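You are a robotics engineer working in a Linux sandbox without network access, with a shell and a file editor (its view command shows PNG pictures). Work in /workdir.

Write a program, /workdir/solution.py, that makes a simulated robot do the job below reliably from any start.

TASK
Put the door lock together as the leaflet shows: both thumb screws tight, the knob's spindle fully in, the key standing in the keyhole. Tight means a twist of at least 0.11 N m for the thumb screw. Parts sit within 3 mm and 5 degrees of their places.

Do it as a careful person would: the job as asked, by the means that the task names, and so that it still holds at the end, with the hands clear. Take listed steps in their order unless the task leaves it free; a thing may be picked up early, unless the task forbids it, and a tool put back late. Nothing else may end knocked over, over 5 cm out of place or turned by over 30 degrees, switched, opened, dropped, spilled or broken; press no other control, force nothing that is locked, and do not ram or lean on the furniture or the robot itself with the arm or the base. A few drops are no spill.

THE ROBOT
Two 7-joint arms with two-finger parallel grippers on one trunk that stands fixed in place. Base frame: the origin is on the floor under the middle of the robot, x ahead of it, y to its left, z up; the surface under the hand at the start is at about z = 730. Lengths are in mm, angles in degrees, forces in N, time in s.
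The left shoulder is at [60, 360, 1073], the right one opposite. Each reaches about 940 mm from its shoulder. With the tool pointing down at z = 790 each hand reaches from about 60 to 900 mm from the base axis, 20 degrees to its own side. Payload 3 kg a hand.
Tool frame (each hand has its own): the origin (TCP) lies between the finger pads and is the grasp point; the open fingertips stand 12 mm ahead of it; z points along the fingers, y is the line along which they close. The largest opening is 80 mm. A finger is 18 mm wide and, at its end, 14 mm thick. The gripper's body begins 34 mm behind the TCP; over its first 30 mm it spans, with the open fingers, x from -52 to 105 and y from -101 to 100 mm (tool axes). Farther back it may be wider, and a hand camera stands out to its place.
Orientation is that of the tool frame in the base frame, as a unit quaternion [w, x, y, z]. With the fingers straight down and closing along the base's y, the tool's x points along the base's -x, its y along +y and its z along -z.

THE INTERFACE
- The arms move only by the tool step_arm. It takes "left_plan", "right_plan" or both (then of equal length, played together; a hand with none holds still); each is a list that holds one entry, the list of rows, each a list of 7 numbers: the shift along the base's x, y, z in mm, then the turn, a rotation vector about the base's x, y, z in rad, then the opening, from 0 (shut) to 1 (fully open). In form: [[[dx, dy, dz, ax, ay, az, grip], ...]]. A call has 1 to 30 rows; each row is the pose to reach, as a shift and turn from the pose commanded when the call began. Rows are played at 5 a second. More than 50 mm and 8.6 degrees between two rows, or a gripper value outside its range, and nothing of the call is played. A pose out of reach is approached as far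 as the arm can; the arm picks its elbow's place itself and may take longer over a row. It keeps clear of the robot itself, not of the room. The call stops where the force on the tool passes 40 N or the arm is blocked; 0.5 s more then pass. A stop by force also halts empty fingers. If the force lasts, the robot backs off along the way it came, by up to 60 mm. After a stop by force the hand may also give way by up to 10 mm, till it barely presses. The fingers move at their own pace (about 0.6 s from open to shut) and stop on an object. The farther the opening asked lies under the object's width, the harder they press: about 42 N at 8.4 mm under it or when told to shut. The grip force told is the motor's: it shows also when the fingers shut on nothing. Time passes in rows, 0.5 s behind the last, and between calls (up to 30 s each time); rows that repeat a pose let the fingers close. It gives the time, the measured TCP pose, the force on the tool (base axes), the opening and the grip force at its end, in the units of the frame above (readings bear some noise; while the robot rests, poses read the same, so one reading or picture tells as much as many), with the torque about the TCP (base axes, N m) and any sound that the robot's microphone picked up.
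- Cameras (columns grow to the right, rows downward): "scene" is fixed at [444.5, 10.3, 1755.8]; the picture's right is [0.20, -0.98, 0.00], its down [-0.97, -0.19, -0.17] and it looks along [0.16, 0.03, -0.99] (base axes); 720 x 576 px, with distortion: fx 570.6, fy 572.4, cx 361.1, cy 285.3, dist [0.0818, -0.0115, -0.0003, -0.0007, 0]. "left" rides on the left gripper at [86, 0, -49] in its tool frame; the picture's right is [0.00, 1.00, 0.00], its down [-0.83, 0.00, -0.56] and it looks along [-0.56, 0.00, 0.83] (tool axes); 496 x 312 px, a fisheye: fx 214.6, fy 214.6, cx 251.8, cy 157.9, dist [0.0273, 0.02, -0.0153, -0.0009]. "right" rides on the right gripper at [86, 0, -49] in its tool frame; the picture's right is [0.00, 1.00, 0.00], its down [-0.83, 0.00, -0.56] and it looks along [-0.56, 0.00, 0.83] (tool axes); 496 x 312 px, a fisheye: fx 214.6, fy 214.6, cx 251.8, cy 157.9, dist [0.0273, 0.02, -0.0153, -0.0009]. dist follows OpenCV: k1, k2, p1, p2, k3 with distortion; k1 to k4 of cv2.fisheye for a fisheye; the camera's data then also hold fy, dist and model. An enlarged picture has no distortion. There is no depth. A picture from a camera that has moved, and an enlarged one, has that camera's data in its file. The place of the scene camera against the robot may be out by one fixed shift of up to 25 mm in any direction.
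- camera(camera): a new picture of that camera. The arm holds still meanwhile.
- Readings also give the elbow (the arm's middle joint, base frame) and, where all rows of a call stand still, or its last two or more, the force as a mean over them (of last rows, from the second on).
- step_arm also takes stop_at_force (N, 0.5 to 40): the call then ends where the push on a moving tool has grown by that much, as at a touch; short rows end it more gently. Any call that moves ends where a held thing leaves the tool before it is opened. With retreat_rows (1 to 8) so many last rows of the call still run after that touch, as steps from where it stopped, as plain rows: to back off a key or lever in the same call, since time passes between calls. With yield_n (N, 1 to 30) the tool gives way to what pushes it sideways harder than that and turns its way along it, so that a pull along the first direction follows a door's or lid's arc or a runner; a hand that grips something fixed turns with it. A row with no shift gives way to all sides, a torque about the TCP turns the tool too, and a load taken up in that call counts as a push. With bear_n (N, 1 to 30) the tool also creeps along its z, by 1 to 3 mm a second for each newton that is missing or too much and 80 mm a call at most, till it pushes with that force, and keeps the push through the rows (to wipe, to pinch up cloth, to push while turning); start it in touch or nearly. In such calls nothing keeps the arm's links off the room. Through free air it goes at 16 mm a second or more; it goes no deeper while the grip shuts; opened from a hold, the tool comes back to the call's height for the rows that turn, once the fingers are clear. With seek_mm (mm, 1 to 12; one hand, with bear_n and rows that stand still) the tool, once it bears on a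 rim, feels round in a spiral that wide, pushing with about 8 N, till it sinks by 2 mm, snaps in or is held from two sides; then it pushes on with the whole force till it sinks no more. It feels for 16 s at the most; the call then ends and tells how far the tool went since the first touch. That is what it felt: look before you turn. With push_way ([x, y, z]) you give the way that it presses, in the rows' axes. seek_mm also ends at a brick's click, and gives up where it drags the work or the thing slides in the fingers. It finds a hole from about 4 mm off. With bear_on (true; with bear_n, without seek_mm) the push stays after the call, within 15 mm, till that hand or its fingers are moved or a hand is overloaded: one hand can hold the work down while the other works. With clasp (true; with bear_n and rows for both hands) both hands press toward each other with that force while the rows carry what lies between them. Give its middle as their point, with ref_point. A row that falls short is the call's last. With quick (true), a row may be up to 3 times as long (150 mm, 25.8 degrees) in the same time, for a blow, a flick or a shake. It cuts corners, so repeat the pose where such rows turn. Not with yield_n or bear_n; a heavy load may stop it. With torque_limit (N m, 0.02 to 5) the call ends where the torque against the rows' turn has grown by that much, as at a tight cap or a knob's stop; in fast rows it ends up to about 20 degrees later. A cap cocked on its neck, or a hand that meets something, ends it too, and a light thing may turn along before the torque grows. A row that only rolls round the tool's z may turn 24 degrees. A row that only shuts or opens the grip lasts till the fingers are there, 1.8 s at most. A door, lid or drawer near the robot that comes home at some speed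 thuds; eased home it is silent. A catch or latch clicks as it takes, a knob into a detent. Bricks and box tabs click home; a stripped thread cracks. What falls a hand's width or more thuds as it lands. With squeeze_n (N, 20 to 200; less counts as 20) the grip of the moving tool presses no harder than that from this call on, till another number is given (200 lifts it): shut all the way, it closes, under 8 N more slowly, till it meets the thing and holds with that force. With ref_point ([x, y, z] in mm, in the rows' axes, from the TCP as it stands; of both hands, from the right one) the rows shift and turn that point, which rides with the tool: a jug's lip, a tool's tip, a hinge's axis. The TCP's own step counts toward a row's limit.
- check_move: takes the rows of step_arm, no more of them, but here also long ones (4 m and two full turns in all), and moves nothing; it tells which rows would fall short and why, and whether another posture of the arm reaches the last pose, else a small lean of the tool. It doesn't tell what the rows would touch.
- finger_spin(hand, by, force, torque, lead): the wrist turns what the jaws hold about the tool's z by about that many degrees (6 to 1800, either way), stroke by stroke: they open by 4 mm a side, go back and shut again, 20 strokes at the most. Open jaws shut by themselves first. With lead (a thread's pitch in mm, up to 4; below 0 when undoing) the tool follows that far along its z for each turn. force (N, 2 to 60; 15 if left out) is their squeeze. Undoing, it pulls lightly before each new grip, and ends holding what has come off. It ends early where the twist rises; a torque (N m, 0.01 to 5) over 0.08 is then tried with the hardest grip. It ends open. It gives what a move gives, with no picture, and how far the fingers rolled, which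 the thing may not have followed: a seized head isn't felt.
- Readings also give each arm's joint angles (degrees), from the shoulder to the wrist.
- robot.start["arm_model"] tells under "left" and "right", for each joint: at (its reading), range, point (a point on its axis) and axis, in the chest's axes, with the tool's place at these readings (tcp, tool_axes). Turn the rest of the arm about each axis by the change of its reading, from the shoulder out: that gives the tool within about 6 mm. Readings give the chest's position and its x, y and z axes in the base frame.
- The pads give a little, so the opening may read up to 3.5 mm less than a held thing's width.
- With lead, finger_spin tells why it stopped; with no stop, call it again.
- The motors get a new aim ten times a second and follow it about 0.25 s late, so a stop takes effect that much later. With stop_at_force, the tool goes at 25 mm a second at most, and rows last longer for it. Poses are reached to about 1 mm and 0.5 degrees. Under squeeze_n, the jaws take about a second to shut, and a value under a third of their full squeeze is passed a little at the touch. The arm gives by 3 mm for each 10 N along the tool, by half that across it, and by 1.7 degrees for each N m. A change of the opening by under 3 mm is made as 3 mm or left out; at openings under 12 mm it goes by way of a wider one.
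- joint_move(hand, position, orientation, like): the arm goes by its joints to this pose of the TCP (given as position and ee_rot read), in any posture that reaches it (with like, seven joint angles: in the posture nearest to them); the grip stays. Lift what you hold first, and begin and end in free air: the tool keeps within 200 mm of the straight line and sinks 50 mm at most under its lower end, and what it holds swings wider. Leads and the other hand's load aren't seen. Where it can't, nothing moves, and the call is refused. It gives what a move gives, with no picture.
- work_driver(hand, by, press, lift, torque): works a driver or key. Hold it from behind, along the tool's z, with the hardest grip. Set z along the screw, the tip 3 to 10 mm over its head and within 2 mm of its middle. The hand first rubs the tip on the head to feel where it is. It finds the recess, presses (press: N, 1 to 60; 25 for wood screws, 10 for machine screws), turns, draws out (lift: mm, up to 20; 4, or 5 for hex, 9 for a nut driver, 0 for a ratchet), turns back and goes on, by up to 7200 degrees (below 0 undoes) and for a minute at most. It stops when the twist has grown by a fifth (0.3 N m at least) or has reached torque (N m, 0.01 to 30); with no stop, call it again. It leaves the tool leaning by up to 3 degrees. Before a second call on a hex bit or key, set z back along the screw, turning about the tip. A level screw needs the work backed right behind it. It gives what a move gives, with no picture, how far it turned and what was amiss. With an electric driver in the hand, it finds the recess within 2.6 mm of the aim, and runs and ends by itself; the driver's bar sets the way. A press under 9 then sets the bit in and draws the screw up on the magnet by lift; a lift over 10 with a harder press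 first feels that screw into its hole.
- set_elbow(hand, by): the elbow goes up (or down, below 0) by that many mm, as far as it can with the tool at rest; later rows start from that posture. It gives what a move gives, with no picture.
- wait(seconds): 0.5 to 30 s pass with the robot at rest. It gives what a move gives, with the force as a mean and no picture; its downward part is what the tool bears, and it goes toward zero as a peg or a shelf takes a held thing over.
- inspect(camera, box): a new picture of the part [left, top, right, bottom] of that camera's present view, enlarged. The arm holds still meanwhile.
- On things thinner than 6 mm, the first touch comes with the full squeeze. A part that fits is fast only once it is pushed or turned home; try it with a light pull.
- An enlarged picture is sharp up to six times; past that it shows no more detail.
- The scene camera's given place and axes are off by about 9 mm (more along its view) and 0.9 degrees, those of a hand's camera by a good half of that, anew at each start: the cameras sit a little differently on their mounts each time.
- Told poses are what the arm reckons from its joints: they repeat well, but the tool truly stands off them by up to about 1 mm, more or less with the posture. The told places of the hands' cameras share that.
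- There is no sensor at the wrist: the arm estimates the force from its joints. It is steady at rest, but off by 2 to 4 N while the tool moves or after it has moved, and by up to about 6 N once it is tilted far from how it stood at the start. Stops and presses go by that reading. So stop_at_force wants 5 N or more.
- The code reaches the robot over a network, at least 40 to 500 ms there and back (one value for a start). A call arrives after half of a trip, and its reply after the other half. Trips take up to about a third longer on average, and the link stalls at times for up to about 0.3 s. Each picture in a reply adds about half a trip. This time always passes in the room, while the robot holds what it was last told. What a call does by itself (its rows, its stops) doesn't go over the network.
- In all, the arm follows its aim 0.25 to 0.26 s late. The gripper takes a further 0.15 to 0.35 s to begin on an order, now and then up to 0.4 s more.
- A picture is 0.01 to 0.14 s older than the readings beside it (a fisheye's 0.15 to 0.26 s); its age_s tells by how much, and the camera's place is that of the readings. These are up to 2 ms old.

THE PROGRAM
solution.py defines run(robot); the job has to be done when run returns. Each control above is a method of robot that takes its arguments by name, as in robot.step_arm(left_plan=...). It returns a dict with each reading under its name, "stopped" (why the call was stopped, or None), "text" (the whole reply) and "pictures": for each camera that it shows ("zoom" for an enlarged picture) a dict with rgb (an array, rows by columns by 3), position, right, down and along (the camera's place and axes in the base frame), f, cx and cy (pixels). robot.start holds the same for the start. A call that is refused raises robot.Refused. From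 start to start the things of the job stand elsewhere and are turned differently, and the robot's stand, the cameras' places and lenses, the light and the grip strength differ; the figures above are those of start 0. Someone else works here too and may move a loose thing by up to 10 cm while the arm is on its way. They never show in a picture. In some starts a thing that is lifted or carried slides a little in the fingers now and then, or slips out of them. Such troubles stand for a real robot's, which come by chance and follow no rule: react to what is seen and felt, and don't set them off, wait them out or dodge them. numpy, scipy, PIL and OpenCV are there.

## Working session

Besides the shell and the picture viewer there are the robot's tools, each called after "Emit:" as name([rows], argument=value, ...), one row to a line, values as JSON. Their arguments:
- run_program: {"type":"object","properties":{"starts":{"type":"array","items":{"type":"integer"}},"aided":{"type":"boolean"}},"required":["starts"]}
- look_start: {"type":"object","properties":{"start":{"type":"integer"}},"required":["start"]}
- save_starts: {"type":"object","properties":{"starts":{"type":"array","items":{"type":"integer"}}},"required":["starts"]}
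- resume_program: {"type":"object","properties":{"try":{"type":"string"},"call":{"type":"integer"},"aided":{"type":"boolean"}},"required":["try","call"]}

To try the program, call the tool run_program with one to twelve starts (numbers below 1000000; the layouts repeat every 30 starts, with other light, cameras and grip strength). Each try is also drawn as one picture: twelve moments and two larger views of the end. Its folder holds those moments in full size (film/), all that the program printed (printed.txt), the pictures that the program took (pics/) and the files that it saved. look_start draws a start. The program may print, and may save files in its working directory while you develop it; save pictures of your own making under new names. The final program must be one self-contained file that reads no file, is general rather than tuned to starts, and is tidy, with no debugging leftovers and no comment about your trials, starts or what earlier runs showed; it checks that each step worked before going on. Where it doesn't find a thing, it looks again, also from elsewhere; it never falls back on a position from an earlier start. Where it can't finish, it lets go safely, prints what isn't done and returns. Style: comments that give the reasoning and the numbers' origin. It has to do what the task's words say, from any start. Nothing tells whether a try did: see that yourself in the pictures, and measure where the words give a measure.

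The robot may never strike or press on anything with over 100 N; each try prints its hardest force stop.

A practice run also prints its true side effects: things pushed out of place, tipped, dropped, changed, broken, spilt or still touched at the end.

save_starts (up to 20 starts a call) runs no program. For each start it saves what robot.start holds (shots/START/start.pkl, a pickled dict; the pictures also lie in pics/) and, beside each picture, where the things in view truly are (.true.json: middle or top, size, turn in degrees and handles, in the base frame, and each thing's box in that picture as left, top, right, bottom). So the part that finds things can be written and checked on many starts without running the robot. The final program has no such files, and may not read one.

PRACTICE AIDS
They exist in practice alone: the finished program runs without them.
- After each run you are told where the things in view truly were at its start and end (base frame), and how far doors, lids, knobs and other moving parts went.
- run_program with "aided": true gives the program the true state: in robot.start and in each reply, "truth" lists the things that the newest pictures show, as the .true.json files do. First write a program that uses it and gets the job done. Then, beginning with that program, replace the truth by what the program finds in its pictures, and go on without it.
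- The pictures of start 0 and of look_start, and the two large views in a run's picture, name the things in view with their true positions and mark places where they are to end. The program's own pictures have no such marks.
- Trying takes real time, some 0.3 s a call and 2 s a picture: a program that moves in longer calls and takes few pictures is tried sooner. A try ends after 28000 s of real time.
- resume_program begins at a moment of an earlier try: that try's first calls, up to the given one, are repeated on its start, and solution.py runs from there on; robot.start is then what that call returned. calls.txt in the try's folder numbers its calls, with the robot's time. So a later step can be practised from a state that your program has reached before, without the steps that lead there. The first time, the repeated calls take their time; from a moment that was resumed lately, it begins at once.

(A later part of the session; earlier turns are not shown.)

```bash
cd /workdir; cat dev/p1_geom.py dev/p2_view.py | head -420
```

```text
import copy
import itertools
import math

import cv2
import numpy as np
from numpy.lib.stride_tricks import sliding_window_view
from scipy.ndimage import distance_transform_edt
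from scipy.optimize import least_squares
from scipy.spatial import ConvexHull
from scipy.spatial.distance import cdist
from scipy.spatial.transform import Rotation

# ----------------------------------------------------------------------------
# Rigid poses: 4 x 4 matrices, lengths in mm, angles in degrees.
# ----------------------------------------------------------------------------


def pose(x=0.0, y=0.0, z=0.0, yaw=0.0, pitch=0.0, roll=0.0):
    T = np.eye(4)
    T[:3, :3] = Rotation.from_euler("ZYX", [yaw, pitch, roll], degrees=True).as_matrix()
    T[:3, 3] = x, y, z
    return T


def nudge(v):
    """The pose of a shift v[:3] and a rotation vector v[3:]."""
    T = np.eye(4)
    T[:3, :3] = cv2.Rodrigues(np.radians(np.asarray(v[3:], float)))[0]
    T[:3, 3] = v[:3]
    return T


def twist(T):
    """The inverse of nudge."""
    return np.r_[T[:3, 3], Rotation.from_matrix(T[:3, :3]).as_rotvec(degrees=True)]


def inv(T):
    out = np.eye(4)
    out[:3, :3] = T[:3, :3].T
    out[:3, 3] = -T[:3, :3].T @ T[:3, 3]
    return out


def apply(T, points):
    return np.asarray(points, float) @ T[:3, :3].T + T[:3, 3]


def norm(v):
    return float(np.linalg.norm(v))


def wrap(angle, period=360.0):
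    return (angle + period / 2) % period - period / 2


def yaw_of(T):
    return math.degrees(math.atan2(T[1, 0] - T[0, 1], T[0, 0] + T[1, 1]))


def gap(A, B, points):
    """How far the points of a thing move at most between poses A and B."""
    return float(np.linalg.norm(apply(A, points) - apply(B, points), axis=1).max())


def tilt_of(T):
    return math.degrees(math.acos(min(1.0, max(-1.0, T[2, 2]))))


# ----------------------------------------------------------------------------
# Solids with flat faces. A solid is a list of faces, a face a list of loops.
# ----------------------------------------------------------------------------


def circle(r, x=0.0, y=0.0, n=20):
    a = np.arange(n) * 2 * np.pi / n
    return np.c_[x + r * np.cos(a), y + r * np.sin(a)]


def rect(x0, x1, y0, y1):
    return np.array([[x0, y0], [x1, y0], [x1, y1], [x0, y1]], float)


def walls(rings):
    return [[np.array([a[i - 1], a[i], b[i], b[i - 1]])] for a, b in zip(rings, rings[1:]) for i in range(len(a))]


def loft(levels, holes=()):
    """The solid through (outline, z) levels from below; holes are given the same way."""
    faces, bottom, top = [], [], []
    for k, stack in enumerate([levels, *holes]):
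        rings = [np.c_[np.asarray(line, float), np.full(len(line), z)] for line, z in stack]
        counterclockwise = cv2.contourArea(np.float32(rings[0][:, :2]), True) > 0
        if counterclockwise != (k == 0):
            rings = [ring[::-1] for ring in rings]
        faces += walls(rings)
        bottom.append(rings[0][::-1])
        top.append(rings[-1])
    return faces + [bottom, top]


def prism(outline, z0, z1, *holes):
    return loft([(outline, z0), (outline, z1)], [[(h, z0), (h, z1)] for h in holes])


def box(x0, x1, y0, y1, z0, z1):
    return prism(rect(x0, x1, y0, y1), z0, z1)


def lathe(profile, x=0.0, y=0.0, bore=0.0, n=20):
    """The solid of revolution of (radius, z) points, with a bore of that radius."""
    hole = [[(circle(bore, x, y, n), profile[i][1]) for i in (0, -1)]] if bore else []
    return loft([(circle(r, x, y, n), z) for r, z in profile], hole)


def wire(path, r):
    """A round wire along a path that is nowhere upright."""
    path = np.array(path, float)
    rings = []
    for point, run in zip(path, np.gradient(path, axis=0)):
        side = np.cross(run, [0, 0, 1])
        rings.append(point + circle(r, n=12) @ [side / norm(side), np.cross(run, side) / norm(run) / norm(side)])
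    return walls(rings) + [[rings[0][::-1]], [rings[-1]]]


def placed(T, solid):
    return [[apply(T, loop) for loop in face] for face in solid]


class Shape:
    """Solids joined into one thing, sorted by their look: brass, grey (iron, steel, paper) or wood."""

    def __init__(self, brass=(), grey=(), wood=()):
        self.faces, sides, owner, normals, edges, pairs = [], [], [], [], [], []
        for look, solid in [(k, solid) for k, group in enumerate((brass, grey, wood)) for solid in group]:
            unpaired = {}
            for face in solid:
                number = len(normals)
                self.faces.append((face, look))
                area = np.cross(face[0], np.roll(face[0], -1, 0)).sum(0)
                normals.append(area / (norm(area) + 1e-12))
                for loop in face:
                    for a, b in zip(loop, np.roll(loop, -1, 0)):
                        sides.append((a, b))
                        owner.append(number)
                        other = unpaired.pop((b.tobytes(), a.tobytes()), None)
                        if other is None:
                            unpaired[a.tobytes(), b.tobytes()] = number
                        else:
                            edges.append((a, b))
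                            pairs.append((other, number))
        self.sides, self.owner = np.array(sides), np.array(owner)
        self.normals, self.edges, self.pairs = np.array(normals), np.array(edges), np.array(pairs)
        first = np.unique(self.owner, return_index=True)[1]
        self.offsets = (self.sides[first, 0] * self.normals).sum(1)
        # Facets of round faces meet at 30 degrees or less and draw no line.
        self.sharp = (self.normals[self.pairs[:, 0]] * self.normals[self.pairs[:, 1]]).sum(1) < 0.82
        self.points = np.unique(self.sides[:, 0].round(2), axis=0)
        self.middle = (self.points.min(0) + self.points.max(0)) / 2
        self.radius = float(np.linalg.norm(self.points - self.middle, axis=1).max())

    def skin(self, spacing):
        """Points along all edges."""
        count = np.int32(np.linalg.norm(self.edges[:, 1] - self.edges[:, 0], axis=1) / spacing) + 2
        points = np.vstack([np.linspace(a, b, n) for (a, b), n in zip(self.edges, count)])
        return points[np.unique(np.rint(2 * points / spacing), axis=0, return_index=True)[1]]

    def relief(self, T, cell, border=8):
        """This shape at T from above: the first cell's number, and each cell's height and look (-1: none)."""
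        ends = apply(T, self.points)[:, :2]
        first = np.floor((ends.min(0) - border) / cell).astype(int)
        size = np.ceil((ends.max(0) + border) / cell).astype(int) - first + 1
        heights, looks = np.full(size[::-1], -1e3, np.float32), np.full(size[::-1], -1, np.int8)
        for (face, look), normal in zip(self.faces, self.normals @ T[:3, :3].T):
            if normal[2] > 0.02:
                loops = [apply(T, loop) for loop in face]
                cells = [loop[:, :2] / cell - first for loop in loops]
                low, high = np.floor(cells[0].min(0)).astype(int), np.ceil(cells[0].max(0)).astype(int) + 1
                mask = np.zeros((high - low)[::-1], np.uint8)
                cv2.fillPoly(mask, [np.int32(np.rint((c - low) * 16)) for c in cells], 1, shift=4)
                x, y = ((np.arange(low[k], high[k]) + first[k]) * cell for k in (0, 1))
                z = (normal @ loops[0][0] - normal[0] * x - normal[1] * y[:, None]) / normal[2]
                z = np.clip(z, loops[0][:, 2].min(), loops[0][:, 2].max())
                window = np.s_[low[1]:high[1], low[0]:high[0]]
                above = (mask > 0) & (z > heights[window])
                heights[window][above], looks[window][above] = z[above], look
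        return first, heights, looks

    def resting(self, up):
        """The pose in which this shape stands on z = 0 with that direction of its own pointing up."""
        T = nudge(np.r_[0, 0, 0, Rotation.align_vectors([[0, 0, 1]], [up])[0].as_rotvec(degrees=True)])
        return pose(z=-apply(T, self.points)[:, 2].min()) @ T

    def facing(self, eye):
        return self.normals @ eye > self.offsets

    def hides(self, eye, points):
        """Which of the points lie behind this shape, seen from eye (all in its own frame)."""
        hidden = np.zeros(len(points), bool)
        keep = self.facing(eye)[self.owner]
        if not len(points) or not keep.any():
            return hidden
        faces, first = np.unique(self.owner[keep], return_index=True)
        rays = points - eye
        # Crossing counts in a picture plane that is square to the line of sight.
        along = (self.middle - eye) / norm(self.middle - eye)
        right = np.cross(along, [0.36, 0.48, 0.8])
        axes = np.array([right, np.cross(along, right), along]).T
        ends, seen = (self.sides[keep] - eye) @ axes, rays @ axes
        ends = np.float32(ends[..., :2] / np.maximum(ends[..., 2:], 1.0))
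        near = np.flatnonzero(seen[:, 2] > 1.0)
        uv = np.float32(seen[near, :2] / seen[near, 2:])
        inside = ((uv > ends.min((0, 1))) & (uv < ends.max((0, 1)))).all(1)
        near, uv = near[inside], uv[inside]
        if not len(near):
            return hidden
        (u0, v0), (u1, v1), u, v = ends[:, 0].T, ends[:, 1].T, uv[:, :1], uv[:, 1:]
        crosses = ((v0 > v) != (v1 > v)) & (((u1 - u0) * (v - v0) > (u - u0) * (v1 - v0)) == (v1 > v0))
        covered = np.logical_xor.reduceat(crosses, first, axis=1)
        behind = points[near] @ self.normals[faces].T < self.offsets[faces] - 0.15
        hidden[near] = (covered & behind).any(1)
        return hidden

    def outline(self, eye, step):
        """Edge numbers and places along them, every step mm on the lines that eye would see."""
        front = self.facing(eye)[self.pairs]
        drawn = np.flatnonzero((front[:, 0] != front[:, 1]) | (self.sharp & front.any(1)))
        run = self.edges[drawn, 1] - self.edges[drawn, 0]
        sight = self.edges[drawn].mean(1) - eye
        length = np.linalg.norm(np.cross(run, sight), axis=1) / np.linalg.norm(sight, axis=1)
        total = np.cumsum(length)
        marks = np.arange(step / 2, total[-1], step)
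        k = np.searchsorted(total, marks)
        return drawn[k], np.clip(1 - (total[k] - marks) / length[k], 0.02, 0.98)

    def at(self, edge, t):
        """Points and directions for what outline gave."""
        run = self.edges[edge, 1] - self.edges[edge, 0]
        return self.edges[edge, 0] + run * t[:, None], run / np.linalg.norm(run, axis=1, keepdims=True)
# ----------------------------------------------------------------------------
# Seeing. The parts are shiny and mirror the table, so their colour says
# little; they are found and measured by laying their edges on the pictures'.
# ----------------------------------------------------------------------------

# The hand camera in the tool frame, from the robot's data sheet.
MOUNT = np.eye(4)
MOUNT[:3, :3] = Rotation.from_matrix([[0, -0.8268, -0.5625], [1, 0, 0], [0, -0.5625, 0.8268]]).as_matrix()
MOUNT[:3, 3] = 86, 0, -48.7
BINS = 8  # edge directions that are told apart when searching


def edge_maps(tone, level):
    """Per edge direction, how much each pixel looks like such an edge (0 to 1); level is a half-sure slope."""
    gx, gy = (cv2.Sobel(tone, cv2.CV_32F, *order, scale=1 / 8) for order in ((1, 0), (0, 1)))
    add = np.ones((1, 3), np.float32)
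    xx, yy, xy = (cv2.transform(product, add) for product in (gx * gx, gy * gy, gx * gy))
    angles = np.arange(BINS) * 2 * np.pi / BINS
    scale = 1 / (xx + yy + level ** 2)
    c, s = (xx - yy) * scale, 2 * xy * scale
    return np.array([np.maximum(math.cos(a) * c + math.sin(a) * s, 0) for a in angles])


def tolerant(maps, radius):
    """Edge maps that forgive a miss by radius pixels, but still like a hit best."""
    disc = cv2.getStructuringElement(cv2.MORPH_ELLIPSE, (2 * radius + 1,) * 2)
    return np.array([cv2.blur(cv2.dilate(m, disc), (radius | 1,) * 2) for m in maps])


def colour(tone):
    """Red over blue and red over green, which do not change with the brightness, and blue itself."""
    logs = np.log(np.maximum(np.exp(tone) - 17, 1))
    return np.dstack([logs[..., :1] - logs[..., :0:-1], logs[..., 2]])


def direction_bin(normal):
    return np.rint(np.arctan2(normal[..., 1], normal[..., 0]) * BINS / np.pi).astype(int) % BINS


class View:
    """An enlarged (pinhole) picture of a hand camera."""

    def __init__(self, picture, arm):
        self.rgb, self.f, self.arm = picture["rgb"], picture["f"], arm
        self.centre = np.array([picture["cx"], picture["cy"]], float)
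        self.told = np.eye(4)
        axes = np.array([picture["right"], picture["down"], picture["along"]], float).T
        self.told[:3, :3] = Rotation.from_matrix(axes).as_matrix()
        self.told[:3, 3] = picture["position"]
        self.tool = self.told @ inv(MOUNT)
        self.blockers = []  # (shape, pose) of the fingers and of what they held
        # Logarithms make an edge on black iron count like one on bright brass.
        self.tone = cv2.GaussianBlur(np.log(np.float32(self.rgb) + 25), (0, 0), 0.7)
        self.maps = {}

    @property
    def camera(self):
        return self.told @ self.arm.mounting

    def pixels(self, points):
        """Where points of the camera's frame show."""
        return self.f * points[..., :2] / np.maximum(points[..., 2:], 1.0) + self.centre

    def shows(self, uv, margin=4):
        return ((uv > margin) & (uv < np.array(self.rgb.shape[1::-1]) - 1 - margin)).all(-1)

    def lines(self, T, points, directions):
        """Camera coordinates, pixels and picture normals of edge points of a thing at T."""
        seen = inv(self.camera) @ T
        local = apply(seen, points)
        uv = self.pixels(local)
        run = self.pixels(local + 0.1 * directions @ seen[:3, :3].T) - uv
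        run /= np.linalg.norm(run, axis=1, keepdims=True) + 1e-9
        return local, uv, np.c_[-run[:, 1], run[:, 0]]

    def samples(self, shape, T, others=(), spacing=4.0):
        """Points and directions, some pixels apart, on those edges of shape at T that show here."""
        camera = self.camera
        middle = apply(inv(camera) @ T, shape.middle)
        step = spacing * max(middle[2], 40.0) / self.f
        points, directions = shape.at(*shape.outline((inv(T) @ camera)[:3, 3], step))
        world = apply(T, points)
        local = apply(inv(camera), world)
        keep = np.flatnonzero(self.shows(self.pixels(local)) & (local[:, 2] > 10))
        for other, where in [(shape, T), *others, *self.blockers]:
            if other is not shape or where is T:
                back = inv(where)
                keep = keep[~other.hides(apply(back, camera[:3, 3]), apply(back, world[keep]))]
        return points[keep], directions[keep]

    def nearest_edges(self, uv, normal, reach):
        """The picture's edge next to each sample: its offset in pixels, and how sure it is."""
        offsets = np.arange(-reach - 2, reach + 3, dtype=np.float32)
        run = np.c_[normal[:, 1], -normal[:, 0]]
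        profile = 0
        for side in (-1.5, 0, 1.5):
            grid = np.float32((uv + side * run)[:, None] + offsets[None, :, None] * normal[:, None])
            profile = profile + cv2.remap(self.tone, grid, None, cv2.INTER_LINEAR,
                                          borderMode=cv2.BORDER_REPLICATE) / 3
        slope = np.linalg.norm(profile[:, 2:] - profile[:, :-2], axis=2) / 2
        left, mid, right = slope[:, :-2], slope[:, 1:-1], slope[:, 2:]
        offsets = offsets[2:-2] + 0.5 * (left - right) / np.minimum(left - 2 * mid + right, -1e-6)
        # Grain and wood figure stay under about 0.03 per pixel; real edges saturate the weight.
        sure = np.where((mid >= left) & (mid > right), mid ** 2 / (mid ** 2 + 0.04 ** 2), 0)
        best = np.argmax(sure * np.sqrt(mid) / (1 + (offsets / (0.5 * reach)) ** 2), axis=1)
        rows = np.arange(len(uv))
        return np.clip(offsets[rows, best], -reach, reach), sure[rows, best]

    def response(self, radius):
        """Tolerant edge maps at half size; radius is in pixels of the full picture."""
        radius = min((1, 2, 3, 5, 8), key=lambda step: abs(step - radius / 2))
        if not self.maps:
            self.maps[0] = np.uint8(255 * edge_maps(self.tone, 0.06)).reshape(BINS, 248, 2, 248, 2).max((2, 4))
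        if radius not in self.maps:
            self.maps[radius] = tolerant(self.maps[0], radius)
        return self.maps[radius]

    def unexplained(self, others, middle, scale, half):
        """Tolerant maps of the edges that the others do not account for: half cells of scale pixels around middle."""
        maps = np.uint8(100 * edge_maps(self.tone, 0.06))
        for shape, T in [*others, *self.blockers]:
            _, uv, normal = self.lines(T, *self.samples(shape, T, others, 2.0))
            for (u, v), k in zip(np.rint(uv).astype(int), direction_bin(normal)):
                maps[np.arange(k - 2, k + 3) % BINS, v - 3:v + 4, u - 3:u + 4] = 0
        warp = np.c_[scale * np.eye(2), middle - scale * half]
        maps = np.array([cv2.warpAffine(m, warp, (2 * half + 1,) * 2, flags=cv2.INTER_LINEAR | cv2.WARP_INVERSE_MAP)
                         for m in tolerant(maps, round(scale))])
        return np.uint8(np.maximum(maps - 0.3 * np.roll(maps, BINS // 2, 0), 0))


class Fit:
    """A measured pose. support is the share of the expected edges that the pictures show."""

    def __init__(self, T, support, information, count):
        self.T, self.support, self.information, self.count = T, float(support), information, count
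        # For comparing unlike poses: a quarter of any outline finds some edge by chance.
        self.evidence = (self.support - 0.25) * math.sqrt(count)


def refine(shape, T, views, spread, frame, start=np.zeros(6), others=(), reaches=(1.6, 1.0, 0.6, 0.45)):
    """Least squares on the edges. The pose is T moved by a twist in frame, whose standard
    deviations beforehand are spread; each round looks for edges within its reach (mm)."""
    local, v = inv(frame) @ T, np.array(start, float)
    prior = np.diag(1 / np.square(spread))
    samples = [view.samples(shape, frame @ nudge(v) @ local, others) for view in views]
    used = [(view, s) for view, s in zip(views, samples) if len(s[0]) >= 12]
    count = sum(len(s[0]) for _, s in used)
    information, support = np.zeros((6, 6)), 0.0
    for reach in reaches:
        T = frame @ nudge(v) @ local
        information, pull, support = np.zeros((6, 6)), np.zeros(6), 0.0
        for view, (points, directions) in used:
            seen, uv, normal = view.lines(T, points, directions)
            pixel = seen[:, 2] / view.f  # mm per pixel
            span = int(np.clip(round(reach / pixel.mean()), 2, 24))
            offset, sure = view.nearest_edges(uv, normal, span)
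            across = np.c_[normal, -(normal * seen[:, :2]).sum(1) / seen[:, 2]]
            across = across @ (inv(view.camera) @ frame)[:3, :3]
            J = np.c_[across, np.radians(np.cross(apply(inv(frame) @ T, points) - v[:3], across))]
            # However many samples a picture gives, the shapes are good to about 0.05 mm only.
            variance = (0.05 ** 2 + (0.1 * pixel.mean()) ** 2) * max(len(points), 100)
            weight = sure / (1 + (offset / max(0.7, 0.3 * span)) ** 2) ** 2 / variance
            information += J.T @ (J * weight[:, None])
            pull += J.T @ (weight * offset * pixel)
            support += (sure * np.exp(-(offset / np.maximum(0.4 / pixel, 1.0)) ** 2)).sum() / count
        v += np.linalg.solve(information + prior, pull - prior @ v)
    return Fit(frame @ nudge(v) @ local, support, information, count)


def likely_twists(shape, T, views, spread, frame, others, count):
    """The twists within two spreads that lay the edges best, by a random search that narrows down."""
    local = inv(frame) @ T
    tables = []
    for view in views:
        points, directions = view.samples(shape, T, others, 6.0)
        if len(points) >= 8:
            pick = np.unique(np.linspace(0, len(points) - 1, max(60, 240 // len(views))).astype(int))
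            seen, _, normal = view.lines(T, points[pick], directions[pick])
            tables.append((view, np.float32(apply(local, points[pick])), direction_bin(normal), seen[:, 2].mean()))
    if not tables:
```

```bash
cd /workdir; cat dev/stress.py; cat dev/mk.sh; cat dev/brief.sh; wc -c dev/p*.py; awk '{ if (length($0)>120) c++ } END {print c}' dev/p*.py; awk '{ if (length($0)>m) m=length($0) } END {print m}' dev/p*.py
```

```text
# dev only: opens the fingers at a random point of a carry
DICE = np.random.default_rng(); DROPPED = {}; CHANCE = {'key': 1.0, 'thumb screw': 0.7, 'lever': 0.25, 'case': 0.0, 'dead bolt': 0.3, 'latch bolt': 0.3, 'knob': 0.8}
NAMES = {'lock case': 'case', 'lock lever': 'lever', 'square-holed follower': 'follower', 'latch spring': 'spring', 'lock cover': 'cover', 'door knob': 'knob', 'iron key': 'key'}
_travel = Motion.travel
def travel(s, arm, goal, opening=None):
    t = arm.load
    if t and id(t) not in DROPPED and norm((goal - arm.T)[:2, 3]) > 40:
        DROPPED[id(t)] = 1
        if DICE.random() < CHANCE.get(t.name, 0.55):
            def follow(poses):
                del arm.follow
                k = int(DICE.uniform(0.0, 0.8) * len(poses)); arm.play(poses[:k])
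                arm.opening = min(OPEN, arm.width + 14); arm.play(poses[k:k + 3]); arm.play([arm.T] * 2)
                log('DROP', t.name, t.middle.round(), 'share', round(k / len(poses), 2))
                arm.go(raised(arm.T, 25)); arm.open_to(0)
                raise Trouble('injected drop')
            arm.follow = follow
    return _travel(s, arm, goal, opening)
Motion.travel = travel
def _truth(s, r, t):
    c = [x for x in getattr(s.robot, 'truth', []) if NAMES.get(x['name'], x['name']) == t.name]
    if c:
        x = min(c, key=lambda x: norm(x['centre'] - t.middle)); log('    truth', x['centre'], 'tilt', x.get('tilt'), 'off', round(norm(x['centre'] - t.middle), 1))
    else: log('    truth: not in view')
wrap_method(Job, 'find_again', None, _truth)
wrap_method(Job, 'offer', lambda s, arm: log('offer', arm.name), lambda s, r, arm: log('offered', arm.load.T[:3, 3], 'tilt', round(tilt_of(arm.load.T), 1), arm.angles))
#!/bin/bash
cd /workdir; cat "$@" > solution.py; python3 -c "import ast;ast.parse(open('solution.py').read())"
#!/bin/bash
# short story of a run: drops, troubles, finds
grep -v '  fit' $1/log.txt | grep -E 'DROP|TROUBLE|STUCK|found again|truth|checkpoint|set_down|offered|heard' | grep -v -E 'found again (case|cover) .*tilt 0$' | awk '/truth/{if(prev~/found again/)printf "%s", "  <" $0; next} {printf "\n%s", $0; prev=$0}' | sed -E 's/<\[[0-9]+s c[0-9]+\] +/</g; s/  +/ /g; s/\.[0-9]+//g' | cut -c1-${2:-150}
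 10422 dev/p1_geom.py
 23180 dev/p2_view.py
  4782 dev/p3_models.py
 12074 dev/p4_arm.py
 24923 dev/p5_plan.py
 24649 dev/p6_find.py
 10069 dev/p7_hands.py
 14444 dev/p8_job.py
124543 total
36
140
```

```bash
cd /workdir; cat dev/p1_geom.py dev/p2_view.py | sed -n '421,700p'; cat dev/p3_models.py
```

```text
        return [np.zeros(6)]
    rng = np.random.default_rng(1)
    twists = np.r_[np.zeros((1, 6)), rng.uniform(-2, 2, (1500, 6)) * spread]
    arm = np.r_[np.ones(3), np.full(3, np.radians(np.linalg.norm(apply(local, shape.points), axis=1).max()))]
    slack = max(0.3 * (spread * arm).max(), 0.6)
    for scatter in (0.35, 0.2, 0.1, 0):
        turns = Rotation.from_rotvec(twists[:, 3:], degrees=True).as_matrix()
        score = 0
        for view, points, bins, depth in tables:
            seen = inv(view.camera) @ frame
            moved = np.float32(seen[:3, :3] @ turns) @ points.T + np.float32(apply(seen, twists[:, :3]))[..., None]
            uv = moved[:, :2] * np.float32(view.f / 2) / np.maximum(moved[:, 2:], 1) + np.float32(view.centre / 2)[:, None]
            uv = np.clip(uv, 0, 247).astype(np.int32)
            score = score + view.response(slack * view.f / depth)[bins, uv[:, 1], uv[:, 0]].sum(1, dtype=float)
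        twists = twists[np.argsort(-score * (1 - 0.004 * np.square(twists / spread).sum(1)))[:40]]
        if scatter:
            twists = np.r_[twists, np.repeat(twists, 14, 0) + rng.normal(0, scatter, (560, 6)) * spread]
            slack = max(0.6 * slack, 0.5)
    chosen = []
    for v in twists:
        if all(np.abs((v - other) * arm).max() > 1.5 for other in chosen):
            chosen.append(v)
    return chosen[:count]


def measure(shape, T, views, spread, others=(), frame=None, tries=2):
    """The pose near T that the views support best. spread tells how far off T may be
    (mm along and degrees about the axes of frame: level, through the thing's middle, if left out)."""
    frame = pose(*apply(T, shape.middle)) if frame is None else frame
    spread = np.array(spread, float)
    starts = likely_twists(shape, T, views, spread, frame, others, tries)
    return max((refine(shape, T, views, spread, frame, v, others) for v in starts), key=lambda fit: fit.support)


def best_yaw(shape, fit, views, others, turns=(0,)):
    """Most edges of a round thing fit at any yaw, so a fit can miss that its arm or legs point elsewhere.
    This tries the 36 degrees to either side of each of the turns."""
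    fits = [measure(shape, fit.T @ pose(yaw=turn), views, (0.4, 0.4, 0.4, 0.5, 0.8, 18), others, fit.T, 4) for turn in turns]
    best = max(fits, key=lambda entry: entry.support)
    return best if best.support > fit.support + 0.02 else fit


def spindle_votes(T, view):
    """The yaw of the camera about the knob at T; and for each half degree from there up to 90, how well the picture
    shows the end edges of the square spindle. Their slopes tell its yaw; the long edges are too rounded for that."""
    x, y, _ = apply(inv(T), view.camera[:3, 3])
    facing, yaws, scores = math.degrees(math.atan2(y, x)), np.arange(-90, 90, 0.5), []
    edge = np.linspace((3.9, -2.9, 0.2), (3.9, 2.9, 0.2), 30)
    for yaw in yaws:
        seen, uv, normal = view.lines(T @ pose(yaw=facing + yaw), edge, np.tile([0, 1, 0], (30, 1)))
        offsets = np.arange(-1.4, 1.4, 0.03)[:, None, None] * view.f / seen[0, 2]
        profile = cv2.remap(view.tone, np.float32(uv + offsets * normal), None, cv2.INTER_CUBIC)
        # Slopes count by their logarithm over the grain's 0.03, lest a bright rim behind the spindle outvote it.
        scores.append(np.log1p(np.linalg.norm(profile[4:] - profile[:-4], axis=2) / 0.03).mean(1).max())
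    # Two edges show, 90 degrees apart; each counts by the length at which it is seen.
    return facing, np.log(np.average(np.reshape(scores, (2, -1)), 0, np.cos(np.radians(yaws)).reshape(2, -1)) + 1e-6)


def any_poses(shape, views, near, floor, others, count):
    """Rough poses, all different, for a thing that lies anyhow over the floor, its middle within 24 mm of near."""
    cell = max(1.4, shape.radius / 20)
    places = np.mgrid[-24:24:cell, -24:24:cell, 1:56:1.3 * cell].reshape(3, -1).T + [*near[:2], floor]
    centre = places.mean(0)
    # So many random turns that the next one moves the thing's rim by about two cells.
    turns = Rotation.random(200 * math.ceil((shape.radius / cell) ** 3 / 40 + 20), random_state=1)
    matrices = np.float32(turns.as_matrix())
    # What shows of the shape from 300 sides: 48 points with their edges' directions, and the length of it all.
    sides, patterns, lengths = matrices[:300, 2], [], []
    for eye in shape.middle + 200 * sides:
        points, directions = shape.at(*shape.outline(eye, cell / 2))
        shown = np.c_[points - shape.middle, directions][~shape.hides(eye, points)]
        patterns.append(shown[np.linspace(0, len(shown) - 1, 48).astype(int)].reshape(96, 3))
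        lengths.append(len(shown))
    patterns, weights, tables = np.float32(patterns), np.sqrt(np.float32(lengths)), []
    for view in views:
        back = inv(view.camera)
        middle = apply(back, centre)
        scale = cell * view.f / middle[2]  # pixels to a cell
        shifts = np.rint((view.pixels(apply(back, places)) - view.pixels(middle)) / scale).astype(int)
        span, rim = np.abs(shifts).max(), int(1.5 * shape.radius / cell)
        maps = view.unexplained(others, view.pixels(middle), scale, span + rim)
        tables.append((view, back, middle, scale, rim, sliding_window_view(maps, (2 * span + 1,) * 2, (1, 2)), shifts + span))
    best, where = [], []
    for chunk in matrices.reshape(-1, 200, 3, 3):
        score = 0
        for view, back, middle, scale, rim, windows, shifts in tables:
            side = (((view.camera[:3, 3] - centre) @ chunk) @ sides.T).argmax(1)
            seen = patterns[side] @ (back[:3, :3] @ chunk).transpose(0, 2, 1)
            uv = view.pixels(middle + seen[:, ::2])
            bins = direction_bin((view.pixels(middle + seen[:, ::2] + 0.1 * seen[:, 1::2]) - uv) @ [[0, 1], [-1, 0]])
            u, v = np.clip(np.rint((uv - view.pixels(middle)) / scale) + rim, 0, 2 * rim).astype(int).transpose(2, 0, 1)
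            # Bare wood scores about 20 of 100 a point, and a long outline that fits says more than a short one.
            hits = (windows[bins, v, u].sum(1, np.int16) - 20 * 48) * weights[side, None, None]
            score = score + hits.transpose(1, 2, 0).copy()[shifts[:, 1], shifts[:, 0]]
        best += list(score.max(0))
        where += list(places[score.argmax(0)])
    best, where, found = np.array(best), np.array(where), []
    for _ in range(count):
        k = best.argmax()
        alike = (matrices[:, :, 2] @ matrices[k, :, 2] > 0.96) & (np.linalg.norm(where - where[k], axis=1) < 8)
        best[alike] = -np.inf
        found.append(nudge(np.r_[where[k], turns[k].as_rotvec(degrees=True)]) @ pose(*-shape.middle))
    return found


class Chart:
    """Views from above, laid over each other at any height, to search an area for a shape."""

    CELL = 2  # mm

    def __init__(self, views, table, area):
        self.views, self.table, self.levels = views, table, {}
        self.origin = np.array([area[0], area[2]], float)
        self.size = np.array([area[1] - area[0], area[3] - area[2]], int) // self.CELL
        self.allowed = np.ones(self.size[::-1], bool)

    def rectified(self, view, height):
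        """(first cell, tone at 1 mm a pixel, mask) of the level plane at that height."""
        camera = view.camera
        corners = (np.array([[0, 0], [495, 0], [0, 495], [495, 495]]) - view.centre) / view.f
        rays = np.c_[corners, np.ones(4)] @ camera[:3, :3].T
        ground = camera[:2, 3] + rays[:, :2] * (camera[2, 3] - self.table - height) / np.maximum(-rays[:, 2:], 0.1)
        first, last = (np.clip((ends - self.origin) // self.CELL, 0, self.size).astype(int)
                       for ends in (ground.min(0), ground.max(0)))
        if (last - first).min() < 4:
            return None
        seen = inv(camera) @ pose(*(self.origin + first * self.CELL), self.table + height)
        H = np.array([[view.f, 0, view.centre[0]], [0, view.f, view.centre[1]], [0, 0, 1]]) @ seen[:3, [0, 1, 3]]
        size, flags = tuple((last - first) * self.CELL), cv2.INTER_LINEAR | cv2.WARP_INVERSE_MAP
        mask = np.pad(np.ones((488, 488), np.float32), 4)
        for shape, where in view.blockers:
            outline = view.pixels(apply(inv(camera) @ where, shape.points))
            cv2.fillConvexPoly(mask, cv2.convexHull(np.int32(np.clip(outline, -5000, 5000))), 0)
        mask = cv2.warpPerspective(cv2.erode(mask, np.ones((5, 5))), H, size, flags=flags)
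        return first, cv2.warpPerspective(view.tone, H, size, flags=flags, borderMode=cv2.BORDER_REPLICATE), mask

    def level(self, height, slack=1):
        """Maps of that height, averaged over the views so that only what lies there agrees:
        edges by direction, then how much each cell looks like brass, grey, wood and paper."""
        if (height, slack) not in self.levels:
            total = np.zeros((BINS + 4, *self.size[::-1]), np.float32)
            seen = np.zeros(self.size[::-1], np.float32)
            for view in self.views:
                found = self.rectified(view, height)
                if found:
                    (i, j), tone, mask = found
                    # With more or less sheen, wood changes a third as much in red over green as in red over blue.
                    # Brass is yellower than that, the floor redder. Paper is grey, and no darker in blue than wood.
                    warm, red, blue = np.moveaxis(colour(tone) - view.arm.wood, -1, 0)
                    grey, yellow = np.clip(-warm / 0.2 - 0.7, 0, 1), warm / 3 - red
                    brass = np.clip(yellow / 0.05 - 0.7, 0, 1) * (1 - grey)
                    looks = np.array([brass, grey, (1 - brass - grey) * (yellow > -0.06), grey * (blue > -0.2)])
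                    maps = np.r_[tolerant(edge_maps(tone, 0.1), slack), looks][:, ::self.CELL, ::self.CELL]
                    mask = mask[::self.CELL, ::self.CELL]
                    total[:, j:j + mask.shape[0], i:i + mask.shape[1]] += maps * mask
                    seen[j:j + mask.shape[0], i:i + mask.shape[1]] += mask
            total /= np.maximum(seen, 0.5)
            # A place with edges of every direction speaks less for any one of them.
            total[:BINS] = np.maximum(total[:BINS] - 0.3 * np.roll(total[:BINS], BINS // 2, 0), 0)
            self.levels[height, slack] = np.int8(127 * total)
        return self.levels[height, slack]

    @staticmethod
    def template(shape, lying):
        """Points, and for each its edge's direction or its look, of shape as seen from above:
        on its edges, on its faces, and just outside it (where its look should end)."""
        def some(rows, count):
            rows = rows[rows[:, 2] < rows[:, 2].min() + 90]
            return rows[np.linspace(0, len(rows) - 1, count).astype(int)]

        eye = apply(inv(lying), [0.3, 0.2, 3000])
        points, directions = shape.at(*shape.outline(eye, 1.0))
        edges = np.c_[apply(lying, points), directions @ lying[:3, :3].T][~shape.hides(eye, points)]
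        first, heights, looks = shape.relief(lying, 1.0)
        distance, nearest = distance_transform_edt(looks < 0, return_indices=True)
        y, x = np.indices(looks.shape)
        cells = np.stack([x + first[0], y + first[1], heights[tuple(nearest)], looks[tuple(nearest)]], -1)
        order = np.random.default_rng(1).permutation
        faces = np.vstack([order(cells[looks == k])[:200] for k in np.unique(looks[looks >= 0])])
        return some(edges, 72), some(faces, 36), some(order(cells[(distance > 3.5) & (distance < 7)]), 36)

    def candidates(self, shape, rest, count, slack=1, turns=(0, 360)):
        """(score, pose) of the places where shape, lying as rest says, matches best."""
        lying = pose(*-apply(rest, shape.middle)[:2]) @ rest
        edges, faces, around = self.template(shape, lying)
        wooden = faces[0, 3] == 2  # wood on wood: there is no change of look around it
        points = np.r_[edges[:, :3], faces[:, :3], around[:0 if wooden else None, :3]]
        levels = [self.level(2 + 4 * int(z // 4), slack) for z in np.maximum(points[:, 2], 0)]
        looks = BINS + np.r_[faces[:, 3], around[:, 3]].astype(int)
        w, h = self.size
        best, yaws = np.zeros((h, w), np.int16), np.zeros((h, w), np.float32)
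        step = math.degrees((1.5 + slack) / np.linalg.norm(points[:, :2], axis=1).max())
        for yaw in np.arange(*turns, min(step, 10)):
            cells = np.rint(apply(pose(yaw=yaw), points)[:, :2] / self.CELL).astype(int).tolist()
            kinds = np.r_[direction_bin(apply(pose(yaw=yaw + 90), edges[:, 3:])), looks]
            total = np.zeros((h, w), np.int16)
            for n, (maps, k, (i, j)) in enumerate(zip(levels, kinds, cells)):
                shifted = maps[k, max(0, j):h + j, max(0, i):w + i]
                total[max(0, -j):h - j, max(0, -i):w - i] += shifted if n < len(edges) + len(faces) else -shifted
            yaws[total > best] = yaw
            np.maximum(best, total, out=best)
        best *= self.allowed
        found = []
        for _ in range(count):
            j, i = np.unravel_index(best.argmax(), best.shape)
            x, y = self.origin + self.CELL * np.array([i, j])
            found.append((best[j, i] / 127 / (len(edges) + len(faces)), pose(x, y, self.table, yaws[j, i]) @ lying))
            cv2.circle(best, (int(i), int(j)), 4 + int(shape.radius / 12), 0, -1)
        return found


# ----------------------------------------------------------------------------
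# The lock's parts, as measured in close pictures (to about 0.1 mm). Each has
# its origin on its underside and its axes along the case's when it is in place.
# ----------------------------------------------------------------------------

FLOOR, RIM = 2.7, 20.5  # top of the case's floor and of its walls
PIVOT, SPRING_PIN, HUB, KEYHOLE = (-18, -13), (12, 12), (-36.05, 15.05), (8, -33)
BOSSES = (60.1, 10.55), (-60.1, -37.05)
GUIDE_PINS = (-8, 16.6), (-15, 34.5), (-15, 47.7), (-33.5, 31.6), (-58.7, 41.1)


def stadium(r, x, y0, y1):
    a = np.linspace(0, np.pi, 9)
    return np.r_[np.c_[x + r * np.cos(a), y1 + r * np.sin(a)], np.c_[x - r * np.cos(a), y0 - r * np.sin(a)]]


def keyhole(x, y):
    a = np.linspace(-2.55, 2.55, 13)
    return np.r_[np.c_[x - 3.8 * np.sin(a), y + 3.8 * np.cos(a)], [(x - 2.1, y - 13.2), (x + 2.1, y - 13.2)]]


CASE = Shape(grey=[
    prism([(76, -55), (76, -27.7), (73.2, -27.7), (73.2, -52.2), (-73.2, -52.2), (-73.2, 52.2), (73.2, 52.2),
           (73.2, 45.8), (76, 45.8), (76, 55), (-76, 55), (-76, -55)], 0, RIM),
    box(73.2, 76, 1.7, 22.4, 0, RIM), box(-74, 76, -53, 53, 0, FLOOR),
    *(lathe([(5.5, FLOOR), (5.5, 20.35)], *at, bore=2.5) for at in BOSSES),
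    *(lathe([(2.6, FLOOR), (2.6, 21.25), (1.6, 24.25)], *at, n=14) for at in (PIVOT, SPRING_PIN)),
    *(lathe([(2, FLOOR), (2, 10.8), (1, 13.8)], *at, n=14) for at in GUIDE_PINS),
    lathe([(11.8, FLOOR), (11.8, 6.15)], *HUB, bore=9.55, n=24),
    lathe([(5.35, FLOOR), (5.35, 5.75)], *KEYHOLE, bore=3.7)])

DEAD_BOLT = Shape(
    brass=[box(22.2, 60, -13.7, 13.7, 0, 14.8), box(38, 44.1, -18, -13.7, 0, 11.9)],
    grey=[prism(rect(-58, 22.2, -10, 10), 0, 2.85, rect(-49.4, -32, -3.3, 3.3)),
          lathe([(2.4, 2.85), (2.4, 11.55), (1.4, 14.55)], n=14)])

LEVER = Shape(brass=[prism(
    [(-6.9, 5.9), (30.3, 10.9), (60, 10.9), (60, -10.9), (36, -10.9), (24, -4.9), (12.2, -7.4), (-6.9, -4.9)],
    0, 2.85, circle(3.2, n=16),
    [(42.5, -3.35), (50.5, -3.35), (50.5, -6.6), (55.25, -6.6), (55.25, 6.6), (50.5, 6.6), (50.5, 3.35), (42.5, 3.35)])])

LATCH_BOLT = Shape(
    brass=[placed(pose(roll=90), prism([(0, 0), (36.2, 0), (36.2, 2.3), (25.1, 14.4), (0, 14.4)], -11, 11)),
           box(14.9, 19.8, -14.9, -11, 0, 11.5)],
    grey=[prism([(-108, 10.9), (-108, -6.7), (-101.3, -6.7), (-101.3, 3.3), (0, 3.3), (0, 10.9)], 0, 8.6)])

FOLLOWER = Shape(brass=[
    prism(circle(8.9, n=24), 0, 16.7, rect(-4.67, 4.67, -4.67, 4.67)),
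    placed(pose(yaw=23.2), prism(np.r_[stadium(2.5, 0, 0, 18.3)[:9], [(-2.5, 7.9), (2.5, 7.9)]], 4.25, 10))])

SPRING = Shape(grey=[
    wire([(5.2 * math.cos(a), 5.2 * math.sin(a), 0.8 + 0.4 * a) for a in np.linspace(0, 10 * math.pi, 66)], 1),
    wire([(-1.75, -5, 1), (-23.75, 1.2, 1)], 1), wire([(4.75, 3, 1), (37.2, 15.8, 1)], 1)])

COVER = Shape(
    brass=[prism(rect(-73, 73, -51.9, 51.9), 3, 3.05, rect(-72.25, 72.25, -51.15, 51.15)),
           lathe([(16.1, 3), (16.1, 3.7), (13, 5.27), (12.6, 5.3), (12.6, 11.4), (11.6, 13.8)], *HUB, bore=6.4, n=24),
           prism(stadium(7.5, 8, -43, -32.1), 3, 3.25, keyhole(*KEYHOLE))],
    grey=[prism(rect(-75.8, 75.8, -54.8, 54.8), 0, 3, *(circle(3.25, *at, 14) for at in (PIVOT, SPRING_PIN)),
                *(circle(3, *at, 14) for at in BOSSES))])

SCREW = Shape(brass=[lathe([(1.5, 0), (2.25, 1), (2.25, 9)], n=14), lathe([(5.6, 9), (8.05, 11), (8.05, 18.55), (7.07, 20)])])

SQUARE = np.array([(4, -3.2), (4, 3.2), (3.2, 4), (-3.2, 4), (-4, 3.2), (-4, -3.2), (-3.2, -4), (3.2, -4)])
KNOB = Shape(
    brass=[lathe([(11, 27.9), (11, 30.9), (8.9, 32.9), (8.9, 41.9), (18.3, 46.4), (22.7, 53.4), (23, 58.5),
                  (21, 64.8), (15, 70.4), (7, 73), (2, 73.6)], n=24)],
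    grey=[loft([(0.8 * SQUARE, 0), (SQUARE, 0.8), (SQUARE, 27.9)])])

KEY = Shape(grey=[
    lathe([(2.3, 0), (2.97, 0.7), (2.97, 40.9), (4.7, 42.9), (2.97, 44.95), (2.97, 50)], n=14),
    box(-1.36, 1.36, -11.95, -2.5, 5, 14.75),
    placed(pose(z=61.8, pitch=90), prism(circle(13.25), -2, 2, circle(8.2)))])

# What else stands on the table.
LEVER_HOLDER = Shape(wood=[box(-85, 85, -45, 45, 0, 8), *(box(x - 4, x + 4, -33, 30, 8, 20) for x in (-55, 0, 55))])
COVER_HOLDER = Shape(wood=[box(-60, 60, -40, 40, 0, 6), *(box(x - 4, x + 4, -35, 35, 6, 18) for x in (-45, 45))])
SCREW_HOLDER = Shape(wood=[prism(rect(-100, 100, -30, 30), 0, 36, circle(6.5, 75), keyhole(15, 0))])
# Kept free about the case: the palm swings 105 mm around each screw that it turns.
WORKPLACE = Shape(grey=[lathe([(112, 0), (112, 9)], *at) for at in (*BOSSES, (0, 0))])
SOMETHING = Shape(grey=[lathe([(45, 0), (45, 25)])])  # felt, but not seen
LEAFLET = Shape(grey=[placed(pose(roll=90), prism([(0, 0), (193, 0), (96, 265)], -210, 210))])
```

```bash
cd /workdir; cat dev/p4_arm.py
```

```text
# ----------------------------------------------------------------------------
# The arms.
# ----------------------------------------------------------------------------

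DOWN = pose(pitch=180)  # fingers down, the camera on the robot's side
OPEN, TIP = 80.0, 12.0  # the widest opening; how far the fingertips stand ahead of the TCP
# The finger at +y as its own camera sees it, from the pad's face: pad, tip and shank.
FINGER = [loft([(rect(-8.85, 8.85, 0, 9.5), -5.05), (rect(-7.9, 7.9, 0, 9.75), 10.95)]),
          loft([(rect(-8.85, 8.85, 9.5, 14.45), -5.05), (rect(-7.9, 7.9, 9.75, 14.65), 10.95)]),
          loft([(rect(-10.8, 10.8, 17.2, 25.1), -22.1), (rect(-8.35, 8.35, 7.05, 15.85), -5.05)])]
# What a finger hides, with a millimetre to spare.
FINGER_SHADE = Shape(grey=[loft([(rect(-12, 12, 10, 27), -40), (rect(-12, 12, 10, 27), -22),
                                 (rect(-10, 10, 4, 17), -6.2)]), box(-9.7, 9.7, -0.3, 15.5, -6.2, 11.8)])
PALM_SOLID = box(-15, 15, -100, 100, -45, -34.1)
PALM = Shape(grey=[PALM_SOLID])


def cloud(spacing, *levels):
    """Points throughout the solid through these (x0, x1, y0, y1, z) levels."""
    points = []
    for a, b in zip(levels, levels[1:]):
        for x0, x1, y0, y1, z in np.linspace(a, b, int(abs(a[4] - b[4]) / spacing / 2) + 2):
            x, y = np.meshgrid(*(np.linspace(lo, hi, int((hi - lo) / spacing) + 2) for lo, hi in ((x0, x1), (y0, y1))))
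            points.append(np.c_[x.ravel(), y.ravel(), np.full(x.size, z)])
    return np.vstack(points)


# For keeping clear of things: a finger, and the palm, plug, camera and wrist behind it.
FINGER_POINTS = cloud(2.4, (-9, 9, 0, 14.6, TIP), (-9, 9, 0, 15.9, -5), (-11, 11, 12, 26, -22))
HAND_POINTS = np.vstack([cloud(9, (-16, 16, -104, 104, -34), (-32, 32, -104, 104, -70), (-32, 32, -104, 104, -100)),
                         cloud(9, (-54, -30, -22, 22, -42), (-54, -30, -22, 22, -88)),
                         cloud(9, (73, 116, -18, 18, -47), (30, 116, -18, 18, -88)),
                         cloud(18, (-50, 50, -50, 50, -100), (-70, 70, -70, 70, -170), (-70, 70, -70, 70, -260))])


class Trouble(Exception):
    """A step did not go as planned."""


class Stuck(Exception):
    """The job cannot go on."""


def hand_at(point, heading, lean=0.0):
    """Fingers down at that point, turned to heading; a lean about the closing line lifts the camera's side."""
    return pose(*point, heading, 180 + lean)


def raised(T, by):
    return pose(z=by) @ T


def finger_poses(width):
    return pose(y=width / 2), pose(yaw=180) @ pose(y=width / 2)


def finger_points(width):
    return np.vstack([apply(T, FINGER_POINTS) for T in finger_poses(width)])


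def lean_and_heading(T):
    """A tool's orientation as a turn about the vertical followed by the shortest tilt (a rotation vector)."""
    axis = np.cross([0, 0, -1], T[:3, 2])
    tilt = axis / (norm(axis) + 1e-12) * (180 - tilt_of(T))
    return tilt, yaw_of(nudge(np.r_[0, 0, 0, -tilt]) @ T @ DOWN)


class Arm:
    def __init__(self, robot, name):
        self.robot, self.name, self.side = robot, name, 1 if name == "left" else -1
        self.lens = robot.start["pictures"][name]
        model = robot.start["arm_model"][name]
        self.shoulder = np.add(robot.start["chest position"], model["point"][0])
        self.roll_middle = -self.side * abs(np.mean(model["range"][6]))
        self.mounting = np.eye(4)  # the camera's true place against the told one
        self.wood = None  # the table's colour in this camera
        self.bias = np.zeros(3)  # from the told TCP to the one that the pictures tell, which is steadier
        self.opening = OPEN  # as asked; width is what the fingers read
        self.load, self.hold = None, None  # the thing in the fingers, and its pose in the tool frame
        self.gripped, self.votes = 0.0, 0  # the width at which they took it; what pictures say of a spindle's yaw
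        self.read(robot.start)
        self.first_posture = self.angles

    def read(self, reply):
        w, x, y, z = reply[self.name + "_ee_rot"]
        self.T = pose(*(reply[self.name + "_position"] + self.bias))
        self.T[:3, :3] = Rotation.from_quat([x, y, z, w]).as_matrix()
        self.width = reply[self.name + "_grip_width"]
        self.angles = [float(angle) for angle in reply[self.name + "_joint angles"]]
        self.reply = reply
        if self.load:
            self.load.T = self.T @ self.hold

    def call(self, control, **arguments):
        try:
            self.read(getattr(self.robot, control)(**arguments))
        except self.robot.Refused as refusal:
            raise Trouble(f"the robot refused a move ({refusal})") from None

    def grab(self, thing, hold):
        self.load, self.hold, self.gripped, self.votes = thing, hold, self.width, 0

    def holds(self):
        """Empty fingers go on to shut."""
        return self.load is not None and self.width > max(0.15, self.gripped - 6)

    def winding(self):
        """With the upper arm upright, the first and third joints share one axis. Over many moves
        they can turn against each other till one meets its stop, and the hand then falls short."""
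        return abs(self.angles[0] - self.angles[2])

    def unwind(self):
        x, y, z, w = Rotation.from_matrix(self.T[:3, :3]).as_quat().tolist()
        self.call("joint_move", hand=self.name, position=self.T[:3, 3].tolist(), orientation=[w, x, y, z],
                  like=self.first_posture[:6] + self.angles[6:])

    def roll(self, T):
        """How far from the middle of its range the last joint stands for that pose."""
        azimuth = math.degrees(math.atan2(*(T[:3, 3] - self.shoulder)[1::-1]))
        return wrap(lean_and_heading(T)[1] - azimuth - self.roll_middle), azimuth

    def spare(self, T):
        """By how many mm or degrees the pose is within reach. By the arm's model, the wrist lies
        207 mm behind the TCP and 88 mm beside the tool's axis, at most 719 mm from the shoulder."""
        offset = T[:3, 3] - 207 * T[:3, 2] - self.shoulder
        along = offset @ T[:3, 2]
        return min(719 - math.hypot(norm(offset - along * T[:3, 2]) - 88, along), 156 - abs(self.roll(T)[0]))

    def within_reach(self, T):
        """T, drawn toward the shoulder by up to 60 mm if it lies too far out."""
        inward = (self.shoulder - T[:3, 3])[:2]
        options = (pose(*by * inward / norm(inward)) @ T for by in range(0, 61, 2))
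        return next((option for option in options if self.spare(option) > 0), T)

    def outline(self):
        """Points of the hand and of its load, in the tool frame."""
        points = [HAND_POINTS, finger_points(self.width)[::3], finger_points(max(self.width, self.opening))[::3]]
        return np.vstack(points + ([apply(self.hold, self.load.kind.skin)] if self.load else []))

    def between(self, A, B, step=45.0):
        """Poses from A (left out) to B, at most step mm apart, turning the way that the last joint can."""
        (tilt_a, heading), (tilt_b, _) = lean_and_heading(A), lean_and_heading(B)
        turn = sum(self.roll(B)) - sum(self.roll(A))
        # A row may turn 8.6 degrees for its 50 mm; the first and last rows are halves, to ease in and out.
        length = max(norm(B[:3, 3] - A[:3, 3]), 5.6 * (abs(turn) + norm(tilt_b - tilt_a)))
        count = max(1, math.ceil(length / step))
        shares = np.r_[np.arange(0.5, count) / count, 1] if count > 1 else [1]
        return [nudge(np.r_[A[:3, 3] + s * (B[:3, 3] - A[:3, 3]), tilt_a + s * (tilt_b - tilt_a)])
                @ hand_at((0, 0, 0), heading + s * turn) for s in shares]

    def play(self, poses, **options):
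        """Runs through the poses; tells why it stopped early, if it did."""
        origin, poses = self.T, list(poses)
        while poses:
            rows = []
            while poses and len(rows) < 30 and not (rows and norm(rows[-1][3:6]) > 2.8):
                last = poses.pop(0)
                turn = Rotation.from_matrix(last[:3, :3] @ origin[:3, :3].T).as_rotvec()
                rows.append([float(v) for v in (*(last[:3, 3] - origin[:3, 3]), *turn, self.opening / OPEN)])
            self.call("step_arm", **{self.name + "_plan": [rows]}, **options)
            if self.reply["stopped"]:
                return self.reply["stopped"]
            origin = last
        return None

    def line(self, *goals, step=45.0):
        """Poses straight from goal to goal, with a row of rest at each, so that no corner is cut."""
        poses, start = [], self.T
        for goal in goals:
            if gap(start, goal, FINGER_POINTS[::50]) > 0.3:
                poses += self.between(start, goal, step) + [goal]
                start = goal
        return poses

    def go(self, *goals, step=45.0, **options):
        return self.play(self.line(*goals, step=step), **options)

    def follow(self, poses):
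        """As play, where nothing should be in the way."""
        stopped = self.play(poses)
        # Rows count from the commanded pose, and after a touch that lies some millimetres beyond the true one.
        if poses and not stopped and 2.5 < gap(self.T, poses[-1], FINGER_POINTS) < 9:
            stopped = self.go(poses[-1])
        if stopped or (poses and gap(self.T, poses[-1], FINGER_POINTS) > 4):
            raise Trouble(f"the {self.name} hand did not get where it was sent ({stopped})")

    def lower(self, goal, step):
        """Down to goal, stopping at a touch (7 N is just over the reading's error). Tells how far it stayed above."""
        self.go(goal, step=step, stop_at_force=7)
        return self.T[2, 3] - goal[2, 3]

    def reach(self, *goals, step=45.0):
        self.follow(self.line(*goals, step=step))

    def open_to(self, width):
        self.opening = min(width, OPEN)
        self.play([self.T] * 2)

    def window(self, middle, half):
        """An enlarged picture, given by its middle and half its width on the plane 1 ahead of the camera."""
        along = np.linspace(-0.8, 0.8, 5)
        sides = np.array([np.c_[np.full(5, end), along][:, ::order] for end in (-1, 1) for order in (1, -1)])
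        rays = middle + half * sides
        radius = np.linalg.norm(rays, axis=2, keepdims=True) + 1e-9
        angle, lens = np.arctan(radius), self.lens
        bent = angle * (1 + sum(k * angle ** (2 * n + 2) for n, k in enumerate(lens["dist"])))
        uv = np.clip(rays / radius * bent * [lens["f"], lens["fy"]] + [lens["cx"], lens["cy"]], 0, lens["rgb"].shape[1::-1])
        # The fisheye bends the square's sides; the box to ask for is the one that lies inside them.
        box = [uv[0, :, 0].max(), uv[1, :, 1].max(), uv[2, :, 0].min(), uv[3, :, 1].min()]
        view = View(self.robot.inspect(camera=self.name, box=[int(round(v)) for v in box])["pictures"]["zoom"], self)
        self.bias += 0.3 * (view.tool[:3, 3] - self.T[:3, 3])
        self.T = view.tool
        view.blockers = [(PALM, self.T), *((FINGER_SHADE, self.T @ T) for T in finger_poses(self.width))]
        if self.load:
            self.load.T = self.T @ self.hold
        return view

    def look(self, points, widest=0.46):
        """Enlarged pictures of these points of the room: as many as it takes to keep them fine.
        Under a half width of 0.19 a picture gets no sharper."""
        local = apply(inv(self.T @ MOUNT @ self.mounting), points)
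        rays = np.clip(local[:, :2] / np.maximum(local[:, 2:], 10), (-1.5, -0.85), (1.5, 0.85))
        low, size = rays.min(0) - 0.03, np.ptp(rays, axis=0) + 0.06
        counts = np.ceil(size / (2 * widest))
        tiles, shares = np.unique((rays - low) // (size / counts), axis=0, return_counts=True)
        return [self.window(np.clip(low + (tile + 0.5) * size / counts, (-1.2, -0.7), (1.2, 0.7)), max(*size / counts / 2, 0.19))
                for tile in tiles[shares > 0.04 * len(rays)]]

    def own_view(self, view):
        """The view with the tool frame for its room."""
        own = copy.copy(view)
        own.told, own.blockers = MOUNT, [(shape, inv(view.tool) @ T) for shape, T in view.blockers]
        return own
```

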